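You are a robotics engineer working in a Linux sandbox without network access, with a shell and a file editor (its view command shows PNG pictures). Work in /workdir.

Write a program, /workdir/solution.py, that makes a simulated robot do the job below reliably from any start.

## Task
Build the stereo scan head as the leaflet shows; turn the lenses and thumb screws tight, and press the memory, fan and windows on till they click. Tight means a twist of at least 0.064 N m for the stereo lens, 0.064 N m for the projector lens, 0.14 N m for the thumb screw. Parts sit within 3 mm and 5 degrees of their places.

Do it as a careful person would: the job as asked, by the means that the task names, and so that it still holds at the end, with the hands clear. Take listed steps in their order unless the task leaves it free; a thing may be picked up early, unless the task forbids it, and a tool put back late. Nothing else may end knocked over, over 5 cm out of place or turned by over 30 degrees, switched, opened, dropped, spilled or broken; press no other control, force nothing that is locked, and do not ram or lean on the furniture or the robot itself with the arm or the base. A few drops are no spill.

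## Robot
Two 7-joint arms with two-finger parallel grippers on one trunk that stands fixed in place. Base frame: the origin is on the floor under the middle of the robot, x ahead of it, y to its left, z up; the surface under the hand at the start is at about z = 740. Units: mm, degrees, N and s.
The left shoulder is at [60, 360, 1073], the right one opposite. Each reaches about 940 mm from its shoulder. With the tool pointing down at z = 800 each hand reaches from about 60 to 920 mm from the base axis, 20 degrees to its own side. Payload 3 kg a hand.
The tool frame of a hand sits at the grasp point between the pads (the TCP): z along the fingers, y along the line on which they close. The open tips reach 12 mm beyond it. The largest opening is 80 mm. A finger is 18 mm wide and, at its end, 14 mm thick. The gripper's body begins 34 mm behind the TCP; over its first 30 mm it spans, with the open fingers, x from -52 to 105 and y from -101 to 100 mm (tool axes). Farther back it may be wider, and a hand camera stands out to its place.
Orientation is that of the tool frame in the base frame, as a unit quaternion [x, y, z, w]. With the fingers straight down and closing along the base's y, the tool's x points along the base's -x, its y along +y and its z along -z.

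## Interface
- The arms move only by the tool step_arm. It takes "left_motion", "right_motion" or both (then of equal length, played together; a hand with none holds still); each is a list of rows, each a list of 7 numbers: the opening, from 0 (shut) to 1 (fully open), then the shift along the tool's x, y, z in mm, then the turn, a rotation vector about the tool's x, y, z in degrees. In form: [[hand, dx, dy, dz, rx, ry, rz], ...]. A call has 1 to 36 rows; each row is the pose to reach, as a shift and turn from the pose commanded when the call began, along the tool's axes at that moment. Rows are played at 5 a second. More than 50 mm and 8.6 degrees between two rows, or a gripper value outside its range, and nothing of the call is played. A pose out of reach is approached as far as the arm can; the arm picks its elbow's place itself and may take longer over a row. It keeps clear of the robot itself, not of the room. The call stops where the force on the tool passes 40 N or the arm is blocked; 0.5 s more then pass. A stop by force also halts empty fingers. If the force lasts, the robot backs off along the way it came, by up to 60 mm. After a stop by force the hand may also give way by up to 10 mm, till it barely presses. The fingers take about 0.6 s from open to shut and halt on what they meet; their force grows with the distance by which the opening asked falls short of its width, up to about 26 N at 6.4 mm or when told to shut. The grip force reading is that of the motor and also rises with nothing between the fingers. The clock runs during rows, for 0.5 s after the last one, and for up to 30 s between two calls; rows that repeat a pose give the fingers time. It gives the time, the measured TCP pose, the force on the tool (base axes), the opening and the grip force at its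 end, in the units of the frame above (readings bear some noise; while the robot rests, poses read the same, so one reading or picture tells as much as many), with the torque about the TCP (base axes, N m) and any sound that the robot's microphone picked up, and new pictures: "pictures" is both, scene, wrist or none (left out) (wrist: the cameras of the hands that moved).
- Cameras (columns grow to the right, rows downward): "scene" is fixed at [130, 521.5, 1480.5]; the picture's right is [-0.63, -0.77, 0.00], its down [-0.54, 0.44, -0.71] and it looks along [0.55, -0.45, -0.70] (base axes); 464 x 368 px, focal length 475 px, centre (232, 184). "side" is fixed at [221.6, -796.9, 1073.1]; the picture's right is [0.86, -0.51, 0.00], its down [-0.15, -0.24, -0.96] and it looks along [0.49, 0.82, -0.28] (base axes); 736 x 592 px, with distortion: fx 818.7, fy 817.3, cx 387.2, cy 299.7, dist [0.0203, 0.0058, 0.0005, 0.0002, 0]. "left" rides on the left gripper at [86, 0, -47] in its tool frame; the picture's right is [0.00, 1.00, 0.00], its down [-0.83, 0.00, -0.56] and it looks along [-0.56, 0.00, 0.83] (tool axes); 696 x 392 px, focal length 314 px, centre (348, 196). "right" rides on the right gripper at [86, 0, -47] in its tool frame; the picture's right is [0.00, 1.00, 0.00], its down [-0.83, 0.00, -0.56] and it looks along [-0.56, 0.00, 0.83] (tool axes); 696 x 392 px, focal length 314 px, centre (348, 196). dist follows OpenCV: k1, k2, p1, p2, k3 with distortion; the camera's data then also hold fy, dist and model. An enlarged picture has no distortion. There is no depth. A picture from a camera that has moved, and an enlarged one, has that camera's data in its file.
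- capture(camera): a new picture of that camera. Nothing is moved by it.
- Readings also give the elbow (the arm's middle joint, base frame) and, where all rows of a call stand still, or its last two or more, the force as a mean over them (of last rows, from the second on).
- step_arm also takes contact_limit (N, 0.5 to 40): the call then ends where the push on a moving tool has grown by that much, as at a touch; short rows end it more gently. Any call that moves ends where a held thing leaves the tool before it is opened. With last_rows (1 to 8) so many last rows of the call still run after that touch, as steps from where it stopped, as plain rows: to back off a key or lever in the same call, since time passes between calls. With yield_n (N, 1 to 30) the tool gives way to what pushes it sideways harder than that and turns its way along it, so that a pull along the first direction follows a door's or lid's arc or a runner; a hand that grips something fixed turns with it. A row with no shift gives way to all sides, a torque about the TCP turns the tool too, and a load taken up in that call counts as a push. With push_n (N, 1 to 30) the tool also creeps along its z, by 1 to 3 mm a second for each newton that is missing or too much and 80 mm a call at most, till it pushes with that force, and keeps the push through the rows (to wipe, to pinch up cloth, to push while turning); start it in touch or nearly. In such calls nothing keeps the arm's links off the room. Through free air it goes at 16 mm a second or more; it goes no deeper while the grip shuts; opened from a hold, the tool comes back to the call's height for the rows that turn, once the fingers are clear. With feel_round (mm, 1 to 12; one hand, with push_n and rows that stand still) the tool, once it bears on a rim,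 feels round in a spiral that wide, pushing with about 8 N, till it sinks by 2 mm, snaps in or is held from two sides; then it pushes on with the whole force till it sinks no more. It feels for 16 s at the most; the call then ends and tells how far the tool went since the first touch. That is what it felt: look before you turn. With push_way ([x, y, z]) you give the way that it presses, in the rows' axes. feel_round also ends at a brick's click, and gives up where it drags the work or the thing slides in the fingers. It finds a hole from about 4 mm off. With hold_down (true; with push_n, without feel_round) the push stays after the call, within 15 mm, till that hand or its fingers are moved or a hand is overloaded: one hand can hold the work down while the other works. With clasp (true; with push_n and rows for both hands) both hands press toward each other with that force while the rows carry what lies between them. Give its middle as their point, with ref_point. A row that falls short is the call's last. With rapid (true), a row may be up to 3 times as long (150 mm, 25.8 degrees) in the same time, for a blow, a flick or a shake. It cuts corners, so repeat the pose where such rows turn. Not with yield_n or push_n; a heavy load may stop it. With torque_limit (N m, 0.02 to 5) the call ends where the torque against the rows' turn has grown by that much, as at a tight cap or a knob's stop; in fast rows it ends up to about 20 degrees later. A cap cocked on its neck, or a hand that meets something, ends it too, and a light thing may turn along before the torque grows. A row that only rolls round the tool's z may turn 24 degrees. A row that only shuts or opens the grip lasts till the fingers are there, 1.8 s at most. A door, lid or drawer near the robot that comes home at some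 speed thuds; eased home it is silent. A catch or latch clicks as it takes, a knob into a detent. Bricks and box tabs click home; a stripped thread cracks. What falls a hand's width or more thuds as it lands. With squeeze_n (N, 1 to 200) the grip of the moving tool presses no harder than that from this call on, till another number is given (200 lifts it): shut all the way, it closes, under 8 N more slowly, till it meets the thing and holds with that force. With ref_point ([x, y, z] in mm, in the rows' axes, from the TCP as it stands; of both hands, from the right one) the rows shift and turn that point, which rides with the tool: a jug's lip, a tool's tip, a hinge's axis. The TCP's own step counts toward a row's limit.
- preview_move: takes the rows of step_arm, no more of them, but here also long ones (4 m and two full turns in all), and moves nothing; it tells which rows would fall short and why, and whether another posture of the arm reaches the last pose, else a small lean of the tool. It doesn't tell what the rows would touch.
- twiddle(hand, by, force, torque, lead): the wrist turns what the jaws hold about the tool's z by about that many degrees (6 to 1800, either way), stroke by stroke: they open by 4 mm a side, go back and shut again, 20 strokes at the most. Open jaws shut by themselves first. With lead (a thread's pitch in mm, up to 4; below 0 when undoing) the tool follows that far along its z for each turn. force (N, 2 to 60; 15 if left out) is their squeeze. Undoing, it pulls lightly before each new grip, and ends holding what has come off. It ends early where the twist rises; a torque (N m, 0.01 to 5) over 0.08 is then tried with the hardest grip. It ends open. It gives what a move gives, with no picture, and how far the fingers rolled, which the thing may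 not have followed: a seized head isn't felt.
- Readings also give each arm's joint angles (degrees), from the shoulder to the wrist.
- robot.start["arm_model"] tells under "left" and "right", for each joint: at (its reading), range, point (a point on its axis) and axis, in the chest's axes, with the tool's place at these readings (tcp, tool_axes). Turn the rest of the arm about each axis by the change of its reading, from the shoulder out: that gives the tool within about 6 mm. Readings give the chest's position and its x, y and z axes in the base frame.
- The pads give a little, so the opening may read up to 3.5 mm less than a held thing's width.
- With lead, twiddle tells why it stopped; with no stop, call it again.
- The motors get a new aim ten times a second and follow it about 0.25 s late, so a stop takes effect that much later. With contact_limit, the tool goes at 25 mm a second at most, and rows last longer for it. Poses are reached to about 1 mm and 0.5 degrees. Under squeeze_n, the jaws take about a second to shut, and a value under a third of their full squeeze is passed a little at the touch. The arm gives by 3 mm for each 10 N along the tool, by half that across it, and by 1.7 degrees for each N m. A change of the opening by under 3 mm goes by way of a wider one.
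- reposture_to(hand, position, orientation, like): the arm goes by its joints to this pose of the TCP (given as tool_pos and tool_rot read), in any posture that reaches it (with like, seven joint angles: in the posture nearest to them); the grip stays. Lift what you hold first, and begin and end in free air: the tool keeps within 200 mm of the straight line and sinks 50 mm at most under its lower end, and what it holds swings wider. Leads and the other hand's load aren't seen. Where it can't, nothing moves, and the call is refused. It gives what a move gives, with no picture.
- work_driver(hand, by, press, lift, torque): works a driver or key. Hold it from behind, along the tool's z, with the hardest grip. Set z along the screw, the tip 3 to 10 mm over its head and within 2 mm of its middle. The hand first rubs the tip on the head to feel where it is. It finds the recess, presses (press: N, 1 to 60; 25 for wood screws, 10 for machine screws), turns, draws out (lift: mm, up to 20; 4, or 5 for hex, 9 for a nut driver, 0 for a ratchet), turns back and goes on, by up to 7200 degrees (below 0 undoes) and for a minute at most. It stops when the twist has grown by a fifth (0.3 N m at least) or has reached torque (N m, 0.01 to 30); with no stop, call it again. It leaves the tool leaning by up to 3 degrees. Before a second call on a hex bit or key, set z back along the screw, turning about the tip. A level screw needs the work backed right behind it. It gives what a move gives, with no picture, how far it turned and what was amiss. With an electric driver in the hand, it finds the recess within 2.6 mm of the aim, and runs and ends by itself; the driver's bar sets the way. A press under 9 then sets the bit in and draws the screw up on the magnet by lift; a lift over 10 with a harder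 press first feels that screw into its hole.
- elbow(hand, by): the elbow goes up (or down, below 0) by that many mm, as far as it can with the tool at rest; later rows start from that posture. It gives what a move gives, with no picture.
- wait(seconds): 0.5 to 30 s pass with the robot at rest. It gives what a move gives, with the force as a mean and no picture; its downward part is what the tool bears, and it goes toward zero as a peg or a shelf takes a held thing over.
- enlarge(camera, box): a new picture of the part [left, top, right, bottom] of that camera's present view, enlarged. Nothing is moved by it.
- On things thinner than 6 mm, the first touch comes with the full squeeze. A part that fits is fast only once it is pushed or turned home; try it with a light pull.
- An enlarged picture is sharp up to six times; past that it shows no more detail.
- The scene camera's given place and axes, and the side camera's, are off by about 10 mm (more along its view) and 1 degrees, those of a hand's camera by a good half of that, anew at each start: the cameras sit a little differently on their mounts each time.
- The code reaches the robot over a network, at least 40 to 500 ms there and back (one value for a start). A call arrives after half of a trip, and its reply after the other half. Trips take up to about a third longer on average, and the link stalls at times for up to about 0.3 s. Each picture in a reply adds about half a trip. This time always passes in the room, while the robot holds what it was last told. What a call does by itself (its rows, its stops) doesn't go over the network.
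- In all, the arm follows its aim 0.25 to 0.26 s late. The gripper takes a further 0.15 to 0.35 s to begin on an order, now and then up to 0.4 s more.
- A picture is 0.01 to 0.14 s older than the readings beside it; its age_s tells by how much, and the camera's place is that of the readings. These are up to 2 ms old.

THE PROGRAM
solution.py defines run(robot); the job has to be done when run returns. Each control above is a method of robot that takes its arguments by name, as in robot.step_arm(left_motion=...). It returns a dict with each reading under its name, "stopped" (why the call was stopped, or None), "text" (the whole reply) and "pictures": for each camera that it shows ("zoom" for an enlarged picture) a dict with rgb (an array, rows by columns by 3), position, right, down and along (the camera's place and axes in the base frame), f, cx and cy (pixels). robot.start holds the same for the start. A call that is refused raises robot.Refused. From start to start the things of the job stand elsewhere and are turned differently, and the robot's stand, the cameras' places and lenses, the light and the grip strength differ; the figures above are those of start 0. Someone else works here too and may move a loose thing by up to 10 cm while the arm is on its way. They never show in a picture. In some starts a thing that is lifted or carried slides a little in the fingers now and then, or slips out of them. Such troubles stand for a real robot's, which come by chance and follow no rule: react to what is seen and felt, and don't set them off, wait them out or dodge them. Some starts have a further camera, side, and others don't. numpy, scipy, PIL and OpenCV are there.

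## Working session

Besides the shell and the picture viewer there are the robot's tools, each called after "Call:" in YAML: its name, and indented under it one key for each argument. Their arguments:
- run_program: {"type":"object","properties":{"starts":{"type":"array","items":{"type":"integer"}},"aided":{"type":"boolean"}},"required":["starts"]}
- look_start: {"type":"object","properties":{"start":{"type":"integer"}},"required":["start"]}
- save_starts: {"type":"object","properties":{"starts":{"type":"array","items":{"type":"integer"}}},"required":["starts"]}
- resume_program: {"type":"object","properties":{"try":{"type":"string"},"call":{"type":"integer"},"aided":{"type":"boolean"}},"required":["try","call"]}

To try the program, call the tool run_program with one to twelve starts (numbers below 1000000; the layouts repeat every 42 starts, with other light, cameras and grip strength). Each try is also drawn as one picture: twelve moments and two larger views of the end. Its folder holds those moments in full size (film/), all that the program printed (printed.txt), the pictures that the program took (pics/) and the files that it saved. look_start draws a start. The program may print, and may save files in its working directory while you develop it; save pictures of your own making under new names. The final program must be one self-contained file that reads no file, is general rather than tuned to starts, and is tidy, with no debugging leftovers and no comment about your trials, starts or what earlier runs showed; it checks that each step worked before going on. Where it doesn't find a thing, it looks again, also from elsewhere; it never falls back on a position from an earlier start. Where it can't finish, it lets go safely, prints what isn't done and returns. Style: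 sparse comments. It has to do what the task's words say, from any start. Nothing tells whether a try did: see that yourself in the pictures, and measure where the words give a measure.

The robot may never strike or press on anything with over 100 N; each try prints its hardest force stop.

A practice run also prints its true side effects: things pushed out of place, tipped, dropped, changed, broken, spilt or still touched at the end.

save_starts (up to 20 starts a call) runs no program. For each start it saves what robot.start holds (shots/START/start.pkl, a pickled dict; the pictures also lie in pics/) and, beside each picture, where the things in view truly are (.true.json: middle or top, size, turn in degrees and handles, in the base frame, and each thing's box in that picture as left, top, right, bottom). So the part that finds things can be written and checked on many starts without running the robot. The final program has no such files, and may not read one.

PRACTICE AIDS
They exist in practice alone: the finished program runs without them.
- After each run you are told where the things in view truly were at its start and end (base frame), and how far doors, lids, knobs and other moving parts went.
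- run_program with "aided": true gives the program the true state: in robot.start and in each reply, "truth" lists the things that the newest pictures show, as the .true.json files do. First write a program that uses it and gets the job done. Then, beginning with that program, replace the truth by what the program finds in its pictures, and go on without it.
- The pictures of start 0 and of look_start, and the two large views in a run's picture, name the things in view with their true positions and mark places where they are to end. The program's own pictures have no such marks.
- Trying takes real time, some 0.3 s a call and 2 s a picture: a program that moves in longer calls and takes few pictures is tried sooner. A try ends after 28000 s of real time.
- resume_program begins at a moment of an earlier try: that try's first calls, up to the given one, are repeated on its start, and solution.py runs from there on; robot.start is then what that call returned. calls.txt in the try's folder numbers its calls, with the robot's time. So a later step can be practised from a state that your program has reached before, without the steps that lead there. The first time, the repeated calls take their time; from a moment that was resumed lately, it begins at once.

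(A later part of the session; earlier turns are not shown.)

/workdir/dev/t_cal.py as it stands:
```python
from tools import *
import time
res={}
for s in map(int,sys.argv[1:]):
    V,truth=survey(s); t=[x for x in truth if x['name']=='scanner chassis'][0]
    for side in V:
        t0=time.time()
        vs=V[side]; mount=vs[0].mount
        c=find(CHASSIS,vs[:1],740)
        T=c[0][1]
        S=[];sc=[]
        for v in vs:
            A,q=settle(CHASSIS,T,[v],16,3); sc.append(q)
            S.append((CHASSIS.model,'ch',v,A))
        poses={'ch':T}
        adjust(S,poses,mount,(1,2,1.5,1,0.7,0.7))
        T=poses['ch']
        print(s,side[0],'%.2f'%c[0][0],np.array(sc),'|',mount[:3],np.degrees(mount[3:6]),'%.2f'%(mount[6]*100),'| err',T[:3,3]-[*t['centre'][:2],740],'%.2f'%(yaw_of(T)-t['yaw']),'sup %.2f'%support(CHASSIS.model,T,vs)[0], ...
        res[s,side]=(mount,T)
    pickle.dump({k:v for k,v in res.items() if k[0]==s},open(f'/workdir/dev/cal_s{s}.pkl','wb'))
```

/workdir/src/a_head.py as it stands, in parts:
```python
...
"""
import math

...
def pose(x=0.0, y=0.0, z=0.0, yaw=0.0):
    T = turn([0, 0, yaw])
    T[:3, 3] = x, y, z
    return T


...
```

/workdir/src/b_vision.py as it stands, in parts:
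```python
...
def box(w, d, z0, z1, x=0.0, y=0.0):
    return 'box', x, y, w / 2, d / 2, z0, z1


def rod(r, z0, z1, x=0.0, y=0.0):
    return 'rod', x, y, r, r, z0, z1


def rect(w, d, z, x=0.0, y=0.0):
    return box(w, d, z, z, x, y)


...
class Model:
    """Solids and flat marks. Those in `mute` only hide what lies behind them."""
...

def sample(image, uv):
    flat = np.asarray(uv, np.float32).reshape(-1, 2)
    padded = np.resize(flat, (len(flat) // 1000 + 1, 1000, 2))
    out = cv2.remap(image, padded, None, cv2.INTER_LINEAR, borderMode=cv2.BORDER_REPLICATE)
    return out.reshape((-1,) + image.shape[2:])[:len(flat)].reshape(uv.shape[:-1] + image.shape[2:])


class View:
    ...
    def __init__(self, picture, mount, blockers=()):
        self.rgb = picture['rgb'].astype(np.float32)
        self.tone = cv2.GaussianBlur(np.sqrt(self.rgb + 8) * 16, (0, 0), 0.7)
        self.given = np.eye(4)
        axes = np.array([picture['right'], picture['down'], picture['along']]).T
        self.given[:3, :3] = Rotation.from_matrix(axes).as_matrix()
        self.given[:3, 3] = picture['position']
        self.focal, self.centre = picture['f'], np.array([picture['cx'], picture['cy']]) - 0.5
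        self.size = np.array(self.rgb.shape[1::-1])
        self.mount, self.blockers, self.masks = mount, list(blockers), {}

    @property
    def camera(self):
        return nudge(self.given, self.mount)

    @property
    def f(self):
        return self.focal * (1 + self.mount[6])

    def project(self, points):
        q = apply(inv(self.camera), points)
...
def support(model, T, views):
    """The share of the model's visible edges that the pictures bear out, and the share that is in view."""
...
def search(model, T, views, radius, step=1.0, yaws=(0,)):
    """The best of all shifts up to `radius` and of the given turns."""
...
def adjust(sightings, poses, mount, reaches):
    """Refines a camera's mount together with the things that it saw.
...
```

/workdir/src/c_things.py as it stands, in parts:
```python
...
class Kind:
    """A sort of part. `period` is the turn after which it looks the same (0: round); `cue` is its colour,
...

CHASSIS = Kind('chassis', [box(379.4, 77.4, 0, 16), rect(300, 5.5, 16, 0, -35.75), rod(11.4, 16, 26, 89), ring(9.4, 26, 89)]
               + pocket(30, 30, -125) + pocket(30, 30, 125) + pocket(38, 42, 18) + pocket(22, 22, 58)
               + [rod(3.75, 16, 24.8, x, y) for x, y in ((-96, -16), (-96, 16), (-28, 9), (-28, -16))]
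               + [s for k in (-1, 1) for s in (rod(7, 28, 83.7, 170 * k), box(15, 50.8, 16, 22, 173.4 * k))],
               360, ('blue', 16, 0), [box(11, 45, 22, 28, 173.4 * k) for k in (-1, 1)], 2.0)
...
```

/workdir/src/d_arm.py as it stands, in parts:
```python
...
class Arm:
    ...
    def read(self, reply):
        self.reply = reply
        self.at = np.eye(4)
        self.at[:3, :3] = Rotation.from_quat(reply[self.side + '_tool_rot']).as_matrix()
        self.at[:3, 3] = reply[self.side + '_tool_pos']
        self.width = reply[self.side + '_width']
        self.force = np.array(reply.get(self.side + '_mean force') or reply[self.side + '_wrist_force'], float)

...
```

```bash
cd /workdir; python3 - <<'EOF'
import re
p='src/b_vision.py'; s=open(p).read()
s=s.replace("self.tone = cv2.GaussianBlur(np.sqrt(self.rgb + 8) * 16, (0, 0), 0.7)","self.tone = cv2.GaussianBlur(np.sqrt(self.rgb + 8) @ TONES, (0, 0), 0.7)")
s=s.replace("def sample(image, uv):","TONES = np.float32([[9, 20, 11], [9, -20, 11], [9, 0, -22]])  # brightness and two colour differences\n\n\ndef sample(image, uv):")
s=s.replace("""    @property
    def camera(self):""","""    def colours_only(self):
        view = copy.copy(self)
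        view.tone = self.tone * np.float32([0, 1, 1])
        return view

    @property
    def camera(self):""")
open(p,'w').write(s)
p='src/a_head.py'; s=open(p).read(); s=s.replace("import math","import copy\nimport math"); open(p,'w').write(s)
p='src/c_things.py'; s=open(p).read()
s=s.replace("""CHASSIS = Kind('chassis', [box(379.4, 77.4, 0, 16), rect(300, 5.5, 16, 0, -35.75), rod""","""TRIM = [rect(300, 5.5, 16, 0, -35.75)] + [rod(3.75, 16, 24.8, x, y) for x, y in ((-96, -16), (-96, 16), (-28, 9), (-28, -16))]
CHASSIS = Kind('chassis', TRIM + [box(379.4, 77.4, 0, 16), rod""")
s=s.replace("""               + [rod(3.75, 16, 24.8, x, y) for x, y in ((-96, -16), (-96, 16), (-28, 9), (-28, -16))]\n""","")
s+='''def calibrate(views, T):
    """Fits the views' camera mount on the bare chassis, first by its coloured trim, and gives the chassis' pose."""
    trim, poses, mount = Model(TRIM, CHASSIS.solids[4:], 1.0), {0: T}, views[0].mount
    coloured = [v.colours_only() for v in views]
    for radius in (20, 6):
        alone = [search(trim, poses[0], [v], radius, 1.5, np.arange(-2, 2.1, 0.5)) for v in coloured]
        adjust([(trim, 0, v, A) for v, A in zip(coloured, alone)], poses, mount, (3, 3, 2, 1.5, 1))
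    adjust([(CHASSIS.model, 0, v, None) for v in views], poses, mount, (1.2, 1, 0.8, 0.7, 0.6, 0.6))
    return poses[0]


'''
open(p,'w').write(s)
p='dev/t_cal.py'; s=open(p).read()
a=s.index("        S=[];sc"); b=s.index("        print(s,side")
s=s[:a]+"        T=calibrate(vs,T); sc=[support(CHASSIS.model,T,[v])[0] for v in vs]\n"+s[b:]
open(p,'w').write(s)
EOF
cd dev; (python3 t_cal.py 0 1 2 3 4 > /tmp/a.txt 2>&1 & python3 t_cal.py 5 6 7 8 9 > /tmp/b.txt 2>&1; wait); cat /tmp/a.txt /tmp/b.txt
```

```text
0 l 0.53 [0.71 0.67 0.72 0.71 0.74 0.76 0.75] | [-4.38  1.48 -1.3 ] [ 0.08 -0.4  -0.15] -0.42 | err [0.17 0.36 1.5 ] -0.48 sup 0.72 6s
0 r 0.48 [0.58 0.61 0.65 0.57 0.63 0.68 0.47] | [-3.09 -0.88  0.32] [ 0.66 -0.31 -0.55] -0.14 | err [0.28 0.08 0.24] -0.40 sup 0.60 6s
1 l 0.48 [0.52 0.54 0.6  0.56 0.59 0.6  0.6 ] | [ 4.54  1.18 -5.23] [-0.4   0.36  0.17] -1.13 | err [0.85 0.08 1.49] -0.19 sup 0.56 6s
1 r 0.53 [0.7  0.71 0.68 0.68 0.68 0.73 0.68] | [ 1.33  0.36 -6.77] [-0.16 -0.06 -0.49] 0.04 | err [0.14 0.1  0.  ] -0.18 sup 0.69 5s
2 l 0.45 [0.68 0.63 0.71 0.7  0.66 0.7  0.75] | [ -3.33   1.62 -16.33] [ 0.26  0.42 -0.42] -0.08 | err [-0.83 -0.26  1.61] -0.26 sup 0.69 5s
2 r 0.39 [0.65 0.63 0.71 0.62 0.64 0.68 0.65] | [ 1.72 -2.41 13.33] [ 0.22  0.22 -0.1 ] 0.09 | err [-0.14 -0.36 -0.39] -0.24 sup 0.65 4s
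3 l 0.45 [0.67 0.67 0.7  0.69 0.7  0.74 0.74] | [-1.71  2.45 -5.13] [-0.32 -0.48 -0.06] 0.08 | err [ 0.11 -0.16  1.74] 0.10 sup 0.70 5s
3 r 0.66 [0.68 0.68 0.67 0.67 0.67 0.7  0.64] | [1.81 1.74 3.51] [0.05 0.53 0.02] -0.30 | err [0.12 0.52 0.02] 0.18 sup 0.67 4s
4 l 0.40 [0.67 0.65 0.67 0.66 0.66 0.7  0.69] | [8.64 2.94 6.26] [0.16 0.   0.66] 0.26 | err [-1.22 -0.12  1.2 ] -0.54 sup 0.67 4s
4 r 0.47 [0.58 0.6  0.61 0.55 0.65 0.72 0.61] | [-4.52  3.59  8.08] [ 0.25 -0.6  -0.29] -0.18 | err [-0.37  0.   -0.61] -0.48 sup 0.61 4s
5 l 0.53 [0.58 0.62 0.69 0.59 0.62 0.64 0.68] | [-3.95  3.09  5.03] [-0.68  0.04 -0.28] -1.47 | err [ 0.05 -0.56  1.53] 0.26 sup 0.62 6s
5 r 0.45 [0.53 0.45 0.53 0.57 0.56 0.61 0.59] | [-3.04 -0.3   2.4 ] [-0.51 -0.3  -0.24] -0.04 | err [-0.02 -0.6   0.36] 0.24 sup 0.54 6s
6 l 0.47 [0.53 0.57 0.58 0.54 0.62 0.58 0.57] | [-6.44 -0.11 -4.14] [ 0.03  0.33 -0.19] -0.45 | err [-1.38 -0.02  0.68] -0.15 sup 0.56 6s
6 r 0.59 [0.6  0.6  0.64 0.57 0.63 0.68 0.58] | [-5.54  4.47 -4.85] [ 0.12 -0.23 -0.47] 0.10 | err [-0.95 -0.01  0.51] -0.02 sup 0.61 5s
7 l 0.56 [0.68 0.65 0.71 0.69 0.7  0.69 0.85] | [ 0.51 -3.42  7.19] [-0.4  -0.07  0.05] 0.19 | err [0.75 0.23 0.63] -0.46 sup 0.69 5s
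7 r 0.66 [0.69 0.7  0.69 0.68 0.69 0.72 0.7 ] | [ 1.96 -2.95 -2.48] [-0.35 -0.01 -0.64] -0.09 | err [0.27 0.33 0.45] -0.50 sup 0.69 4s
8 l 0.48 [0.64 0.56 0.67 0.61 0.67 0.64 0.66] | [-4.89  1.52 -9.27] [0.38 0.41 0.21] 0.19 | err [0.25 0.55 1.16] -0.29 sup 0.63 5s
8 r 0.39 [0.69 0.67 0.68 0.64 0.67 0.73 0.62] | [  5.16   1.6  -16.28] [-0.08 -0.36 -0.  ] 0.11 | err [ 0.51  0.11 -0.51] -0.35 sup 0.67 5s
9 l 0.58 [0.67 0.66 0.68 0.68 0.71 0.67 0.71] | [-1.2   2.19 -8.38] [0.24 0.03 0.91] -0.34 | err [-0.21  0.49  1.37] -0.21 sup 0.68 4s
9 r 0.51 [0.57 0.54 0.55 0.54 0.59 0.65 0.59] | [ 1.99  1.93 -0.1 ] [-0.42  0.63 -0.62] 0.41 | err [-0.51 -0.19 -0.51] -0.04 sup 0.57 4s
```

```bash
cd /workdir && ls -la . src dev && wc -l src/*.py dev/*.py
```

```text
.:
total 60
drwxr-xr-x  8 agent agent  4096 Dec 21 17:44 .
drwxr-xr-x 22 root  root   4096 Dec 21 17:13 ..
drwxr-xr-x  2 agent agent  4096 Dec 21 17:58 dev
drwxr-xr-x  2 agent agent  4096 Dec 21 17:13 pics
drwxr-xr-x 18 agent agent  4096 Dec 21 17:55 runs
drwxr-xr-x 22 agent agent  4096 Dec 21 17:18 shots
-rw-r--r--  1 agent agent 20771 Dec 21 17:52 solution.py
drwxr-xr-x  2 agent agent  4096 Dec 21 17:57 src
drwxr-xr-x  3 agent agent  4096 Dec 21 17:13 start0

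dev:
total 100
drwxr-xr-x 2 agent agent 4096 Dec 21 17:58 .
drwxr-xr-x 8 agent agent 4096 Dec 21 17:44 ..
-rw-r--r-- 1 agent agent 1882 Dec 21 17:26 base.py
-rw-r--r-- 1 agent agent  248 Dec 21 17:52 build.py
-rw-r--r-- 1 agent agent 2428 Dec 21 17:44 cal0.pkl
-rw-r--r-- 1 agent agent 1744 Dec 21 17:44 cal0.py
-rw-r--r-- 1 agent agent 2279 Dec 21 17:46 cal1.pkl
-rw-r--r-- 1 agent agent  641 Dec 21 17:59 cal_s0.pkl
-rw-r--r-- 1 agent agent  641 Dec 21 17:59 cal_s1.pkl
-rw-r--r-- 1 agent agent  641 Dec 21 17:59 cal_s2.pkl
-rw-r--r-- 1 agent agent  641 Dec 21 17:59 cal_s3.pkl
-rw-r--r-- 1 agent agent  641 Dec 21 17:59 cal_s4.pkl
-rw-r--r-- 1 agent agent  641 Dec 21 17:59 cal_s5.pkl
-rw-r--r-- 1 agent agent  641 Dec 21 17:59 cal_s6.pkl
-rw-r--r-- 1 agent agent  641 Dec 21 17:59 cal_s7.pkl
-rw-r--r-- 1 agent agent  641 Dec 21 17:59 cal_s8.pkl
-rw-r--r-- 1 agent agent  641 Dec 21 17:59 cal_s9.pkl
-rw-r--r-- 1 agent agent 1084 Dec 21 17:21 mont.py
-rw-r--r-- 1 agent agent  882 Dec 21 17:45 o1.py
-rw-r--r-- 1 agent agent 1619 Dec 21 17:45 o2.py
-rw-r--r-- 1 agent agent 1755 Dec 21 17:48 o3.py
-rw-r--r-- 1 agent agent 1549 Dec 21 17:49 o4.py
-rw-r--r-- 1 agent agent  732 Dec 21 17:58 t_cal.py
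-rw-r--r-- 1 agent agent 4061 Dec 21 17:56 tools.py
-rw-r--r-- 1 agent agent 1003 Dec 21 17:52 x_survey.py

src:
total 48
drwxr-xr-x 2 agent agent  4096 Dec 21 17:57 .
drwxr-xr-x 8 agent agent  4096 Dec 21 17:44 ..
-rw-r--r-- 1 agent agent  1346 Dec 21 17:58 a_head.py
-rw-r--r-- 1 agent agent 12636 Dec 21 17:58 b_vision.py
-rw-r--r-- 1 agent agent  9129 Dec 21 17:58 c_things.py
-rw-r--r-- 1 agent agent  6053 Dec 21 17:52 d_arm.py
   64 src/a_head.py
  290 src/b_vision.py
  168 src/c_things.py
  129 src/d_arm.py
   48 dev/base.py
    6 dev/build.py
   32 dev/cal0.py
   18 dev/mont.py
   22 dev/o1.py
   22 dev/o2.py
   27 dev/o3.py
   21 dev/o4.py
   14 dev/t_cal.py
   73 dev/tools.py
   21 dev/x_survey.py
  955 total
```

```bash
cd /workdir && cat src/a_head.py src/b_vision.py
```

```text
"""Builds the stereo scan head.

Every thing is found by fitting a 3D edge model to the hand cameras' pictures; the same fit calibrates the
cameras and measures how a part sits in the fingers. Poses are 4x4 matrices, in mm.
"""
import copy
import math

import cv2
import numpy as np
from scipy.spatial.transform import Rotation

TABLE = 740.0


# ---------------------------------------------------------------- poses

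def unit(v):
    return v / np.maximum(np.linalg.norm(v, axis=-1, keepdims=True), 1e-9)


def turn(rotvec):
    T = np.eye(4)
    T[:3, :3] = Rotation.from_rotvec(rotvec, degrees=True).as_matrix()
    return T


def pose(x=0.0, y=0.0, z=0.0, yaw=0.0):
    T = turn([0, 0, yaw])
    T[:3, 3] = x, y, z
    return T


def inv(T):
    return np.linalg.inv(T)


def apply(T, points):
    return np.asarray(points, float) @ T[:3, :3].T + T[:3, 3]


def rotvec_of(T):
    return Rotation.from_matrix(T[:3, :3]).as_rotvec(degrees=True)


def yaw_of(T):
    return math.degrees(math.atan2(T[1, 0], T[0, 0]))


def tilt_of(T):
    return math.degrees(math.acos(np.clip(T[2, 2], -1, 1)))


def wrap(angle, period=360.0):
    return (angle + period / 2) % period - period / 2


def nudge(T, step):
    """T shifted and turned (radians) along its own axes."""
    D = turn(np.degrees(step[3:6]))
    D[:3, 3] = step[:3]
    return T @ D


# ---------------------------------------------------------------- edge models

def box(w, d, z0, z1, x=0.0, y=0.0):
    return 'box', x, y, w / 2, d / 2, z0, z1


def rod(r, z0, z1, x=0.0, y=0.0):
    return 'rod', x, y, r, r, z0, z1


def rect(w, d, z, x=0.0, y=0.0):
    return box(w, d, z, z, x, y)


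def ring(r, z, x=0.0, y=0.0):
    return rod(r, z, z, x, y)


def line(a, b, gap, trim=1.2):
    a, b = np.array(a, float), np.array(b, float)
    length = np.linalg.norm(b - a)
    n = int(np.clip((length - 2 * trim) / gap, 0, 40)) + 1 if length > 2 * trim else 0
    along = unit(b - a)
    return a + np.outer(trim + (np.arange(n) + 0.5) / max(n, 1) * (length - 2 * trim), along), np.tile(along, (n, 1))


def outline(shape, z, gap):
    kind, x, y, a, b = shape[:5]
    if kind == 'rod':
        n = max(12, int(2 * math.pi * a / gap))
        t = (np.arange(n) + 0.5) * 2 * math.pi / n
        return [(np.c_[x + a * np.cos(t), y + a * np.sin(t), np.full(n, z)], np.c_[-np.sin(t), np.cos(t), 0 * t])]
    c = [(x - a, y - b, z), (x + a, y - b, z), (x + a, y + b, z), (x - a, y + b, z)]
    return [line(c[i], c[(i + 1) % 4], gap) for i in range(4)]


def hidden(shape, points, eye, shrink=0.25):
    """Which points the solid hides from the eye."""
    kind, x, y, a, b, z0, z1 = shape
    o = points - [x, y, (z0 + z1) / 2]
    d = eye - points
    d = np.where(np.abs(d) < 1e-6, 1e-6, d)
    half = np.array([a, b, (z1 - z0) / 2]) - shrink
    t0, t1 = (-half - o) / d, (half - o) / d
    near, far = np.minimum(t0, t1).max(1), np.maximum(t0, t1).min(1)
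    if kind == 'rod':
        qa, qb = (d[:, :2] ** 2).sum(1), (o[:, :2] * d[:, :2]).sum(1)
        root = np.sqrt(np.maximum(qb ** 2 - qa * ((o[:, :2] ** 2).sum(1) - half[0] ** 2), 0))
        near, far = np.maximum(near, (-qb - root) / qa), np.minimum(far, (-qb + root) / qa)
    return (far > near + 1e-9) & (far > 0) & (near < 1)


class Model:
    """Solids and flat marks. Those in `mute` only hide what lies behind them."""

    def __init__(self, shapes, mute=(), gap=2.0):
        self.shapes, self.gap = list(shapes), gap
        self.solids = [s for s in list(shapes) + list(mute) if s[6] > s[5]]
        self.fixed = []
        for s in self.shapes:
            kind, x, y, a, b, z0, z1 = s
            parts = outline(s, z1, gap)
            if z1 > z0:
                parts += outline(s, z0, gap)
                if kind == 'box':
                    parts += [line((x + i * a, y + j * b, z0), (x + i * a, y + j * b, z1), gap)
                              for i in (-1, 1) for j in (-1, 1)]
            self.fixed.append(parts)

    def edges(self, eye):
        points, ways, owner = [], [], []
        for i, (s, parts) in enumerate(zip(self.shapes, self.fixed)):
            kind, x, y, r, _, z0, z1 = s
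            if kind == 'rod' and z1 > z0:
                towards = math.atan2(eye[1] - y, eye[0] - x)
                spread = math.acos(min(1, r / max(math.hypot(eye[0] - x, eye[1] - y), 1e-6)))
                feet = [(x + r * math.cos(t), y + r * math.sin(t)) for t in (towards - spread, towards + spread)]
                parts = parts + [line((*f, z0), (*f, z1), self.gap) for f in feet]
            for p, w in parts:
                points.append(p), ways.append(w), owner.append(np.full(len(p), i))
        points, ways, owner = np.concatenate(points), np.concatenate(ways), np.concatenate(owner)
        seen = np.linalg.norm(np.cross(ways, unit(eye - points)), axis=1) > 0.25
        for s in self.solids:
            seen &= ~hidden(s, points, eye)
        return points[seen], ways[seen], owner[seen]


# ---------------------------------------------------------------- pictures

TONES = np.float32([[9, 20, 11], [9, -20, 11], [9, 0, -22]])  # brightness and two colour differences


def sample(image, uv):
    flat = np.asarray(uv, np.float32).reshape(-1, 2)
    padded = np.resize(flat, (len(flat) // 1000 + 1, 1000, 2))
    out = cv2.remap(image, padded, None, cv2.INTER_LINEAR, borderMode=cv2.BORDER_REPLICATE)
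    return out.reshape((-1,) + image.shape[2:])[:len(flat)].reshape(uv.shape[:-1] + image.shape[2:])


class View:
    """A picture. `mount` is the camera's shared correction: shift, turn and focal scale."""

    def __init__(self, picture, mount, blockers=()):
        self.rgb = picture['rgb'].astype(np.float32)
        self.tone = cv2.GaussianBlur(np.sqrt(self.rgb + 8) @ TONES, (0, 0), 0.7)
        self.given = np.eye(4)
        axes = np.array([picture['right'], picture['down'], picture['along']]).T
        self.given[:3, :3] = Rotation.from_matrix(axes).as_matrix()
        self.given[:3, 3] = picture['position']
        self.focal, self.centre = picture['f'], np.array([picture['cx'], picture['cy']]) - 0.5
        self.size = np.array(self.rgb.shape[1::-1])
        self.mount, self.blockers, self.masks = mount, list(blockers), {}

    def colours_only(self):
        view = copy.copy(self)
        view.tone = self.tone * np.float32([0, 1, 1])
        return view

    @property
    def camera(self):
        return nudge(self.given, self.mount)

    @property
    def f(self):
        return self.focal * (1 + self.mount[6])

    def project(self, points):
        q = apply(inv(self.camera), points)
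        return self.centre + self.f * q[..., :2] / np.maximum(q[..., 2:], 1.0)

    def on_plane(self, uv, z):
        C = self.camera
        ray = np.concatenate([(np.asarray(uv) - self.centre) / self.f, np.ones(np.shape(uv)[:-1] + (1,))], -1) @ C[:3, :3].T
        return C[:3, 3] + ray * (z - C[2, 3]) / np.minimum(ray[..., 2:], -1e-3)

    def shows(self, points, margin=3):
        uv, eye = self.project(points), self.camera[:3, 3]
        seen = ((uv > margin) & (uv < self.size - 1 - margin)).all(-1)
        for T, solids in self.blockers:
            local, local_eye = apply(inv(T), points), apply(inv(T), eye)
            for s in solids:
                seen &= ~hidden(s, local, local_eye, 0)
        return seen


# ---------------------------------------------------------------- fitting

class Edges:
    """A model's visible edge points in a view, with their pixels and the pixels' normals."""

    def __init__(self, model, T, view):
        C = view.camera
        points, ways, owner = model.edges(apply(inv(T), C[:3, 3]))
        self.all = len(points)
        points, ways = apply(T, points), ways @ T[:3, :3].T
        seen = view.shows(points)
        self.view, self.points, self.owner = view, points[seen], owner[seen]
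        self.uv = view.project(self.points)
        self.way = unit(view.project(self.points + 0.1 * ways[seen]) - self.uv)
        self.normal = self.way[:, ::-1] * [1, -1]
        self.scale = view.f / np.maximum(apply(inv(C), self.points)[:, 2], 1.0)

    def match(self, reach):
        """Looks along each normal for the picture's edge, up to `reach` mm away."""
        span = np.maximum(reach * self.scale, 1.5)
        n = int(min(2 * span.max(), 40)) + 2 if len(span) else 3
        steps = np.linspace(-1, 1, 2 * n + 1)
        at = self.uv[:, None] + (span[:, None] * steps)[..., None] * self.normal[:, None]
        slope = 0
        for side in (-1.2, 0, 1.2):
            p = at + side * self.way[:, None]
            half = 0.75 * self.normal[:, None]
            slope = slope + sample(self.view.tone, p + half) - sample(self.view.tone, p - half)
        slope = np.linalg.norm(slope, axis=-1) / 3
        inner = slope[:, 1:-1]
        peak = (inner >= slope[:, :-2]) & (inner > slope[:, 2:])
        worth = peak * inner / (inner + 15) * np.exp(-1.2 * steps[1:-1] ** 2)
        k, rows = worth.argmax(1) + 1, np.arange(len(span))
        a, b, c = slope[rows, k - 1], slope[rows, k], slope[rows, k + 1]
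        sub = np.clip((a - c) / (2 * np.minimum(a - 2 * b + c, -1e-6)), -0.5, 0.5)
        self.found = self.uv + ((steps[k] + sub / n) * span)[:, None] * self.normal
        self.weight = peak[rows, k - 1] * b ** 2 / (b ** 2 + 8 ** 2)
        return self

    def linearise(self, T):
        """Misses in mm and their derivatives by the thing's pose and by the camera's mount."""
        C, f = self.view.camera, self.view.f
        q = apply(inv(C), self.points)
        flat = q[:, :2] / q[:, 2:]
        miss = ((self.found - self.view.centre - f * flat) * self.normal).sum(1) / self.scale
        radial = (flat * self.normal).sum(1)
        g = np.c_[self.normal, -radial]
        by_mount = np.c_[-g, -np.cross(q, g), radial * q[:, 2]]
        g = g @ C[:3, :3].T @ T[:3, :3]
        return miss, np.c_[g, np.cross(apply(inv(T), self.points), g)], by_mount

    def trust(self, miss, reach):
        width = np.maximum(0.35 * reach, 0.5 / self.scale)
        return self.weight / (1 + (miss / width) ** 2) ** 2 / (0.3 ** 2 + (0.6 / self.scale) ** 2)


FLAT = np.array([20, 20, 1e-3, 1e-5, 1e-5, 0.5])


def fit(model, T, views, free=FLAT, reaches=(2.5, 1.5, 1.0, 0.7)):
    """Refines the pose; `free` is how far it may go along and about its axes."""
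    gone = np.zeros(6)
    for reach in reaches:
        matches = [Edges(model, T, v).match(reach) for v in views]
        terms = [m.linearise(T) for m in matches]
        step = np.zeros(6)
        for _ in range(4):
            H = np.diag(1 / np.square(free))
            b = -H @ gone
            for m, (miss, J, _) in zip(matches, terms):
                w = m.trust(miss - J @ step, reach)
                H = H + (J.T * w) @ J
                b = b + (J.T * w) @ miss
            step = np.linalg.solve(H, b)
        T, gone = nudge(T, step), gone + step
    return T


def support(model, T, views):
    """The share of the model's visible edges that the pictures bear out, and the share that is in view."""
    good = seen = every = 0
    for v in views:
        m = Edges(model, T, v).match(0.9)
        miss = m.linearise(T)[0]
        good += (m.weight * np.exp(-(miss / np.maximum(0.6, 1.0 / m.scale)) ** 2)).sum()
        seen, every = seen + len(miss), every + m.all
    return good / max(seen, 1), seen / max(every, 1)


def search(model, T, views, radius, step=1.0, yaws=(0,)):
    """The best of all shifts up to `radius` and of the given turns."""
    axis = np.arange(-radius, radius + step / 2, step)
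    grid = np.stack(np.meshgrid(axis, axis, [0.0]), -1).reshape(-1, 3) @ T[:3, :3].T
    best = -1, T
    for yaw in yaws:
        turned, total, count = T @ pose(yaw=yaw), np.zeros(len(grid)), 1e-6
        for v in views:
            e = Edges(model, turned, v)
            if not len(e.uv):
                continue
            pick = np.unique(np.linspace(0, len(e.uv) - 1, 130).astype(int))
            uv = v.project(e.points[pick] + grid[:, None])
            half = max(0.9, 0.6 * step * np.median(e.scale)) * e.normal[pick]
            slope = np.linalg.norm(sample(v.tone, uv + half) - sample(v.tone, uv - half), axis=-1)
            total += (slope / (slope + 25)).sum(1)
            count += len(pick)
        k = total.argmax()
        if total[k] / count > best[0]:
            best = total[k] / count, pose(*grid[k]) @ turned
    return best[1]


def adjust(sightings, poses, mount, reaches):
    """Refines a camera's mount together with the things that it saw.

    A sighting is (model, key of its pose, view, pose at which that view alone shows it, or None)."""
    keys = sorted({s[1] for s in sightings})
    size = 8 + 3 * len(keys)
    for reach in reaches:
        rows = []
        for model, key, view, alone in sightings:
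            T = poses[key]
            m = Edges(model, T if alone is None else alone, view).match(reach)
            if alone is not None:
                m.points = apply(T @ inv(alone), m.points)
            miss, by_pose, by_mount = m.linearise(T)
            J = np.zeros((len(miss), size))
            J[:, :7], J[:, 7] = by_mount, by_pose[:, 2]
            J[:, 8 + 3 * keys.index(key):][:, :3] = by_pose[:, [0, 1, 5]]
            rows.append((m, miss, J, alone is None))
        prior = 1 / np.square([6, 6, 6, 0.02, 0.02, 0.02, 0.02, 2] + [30, 30, 0.05] * len(keys))
        step = np.zeros(size)
        for k in range(6):
            H, b = np.diag(prior), -prior * np.r_[mount, poses[keys[0]][2, 3] - TABLE, np.zeros(size - 8)]
            for m, miss, J, near in rows:
                w = m.trust(miss - J @ step, reach if near else 40 / 2 ** k)
                H, b = H + (J.T * w) @ J, b + (J.T * w) @ miss
            step = np.linalg.solve(H, b)
        mount += step[:7]
        for i, key in enumerate(keys):
            x, y, yaw = step[8 + 3 * i:][:3]
            poses[key] = nudge(poses[key], [x, y, step[7], 0, 0, yaw])
        sightings = [s[:3] + (None,) for s in sightings]
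```

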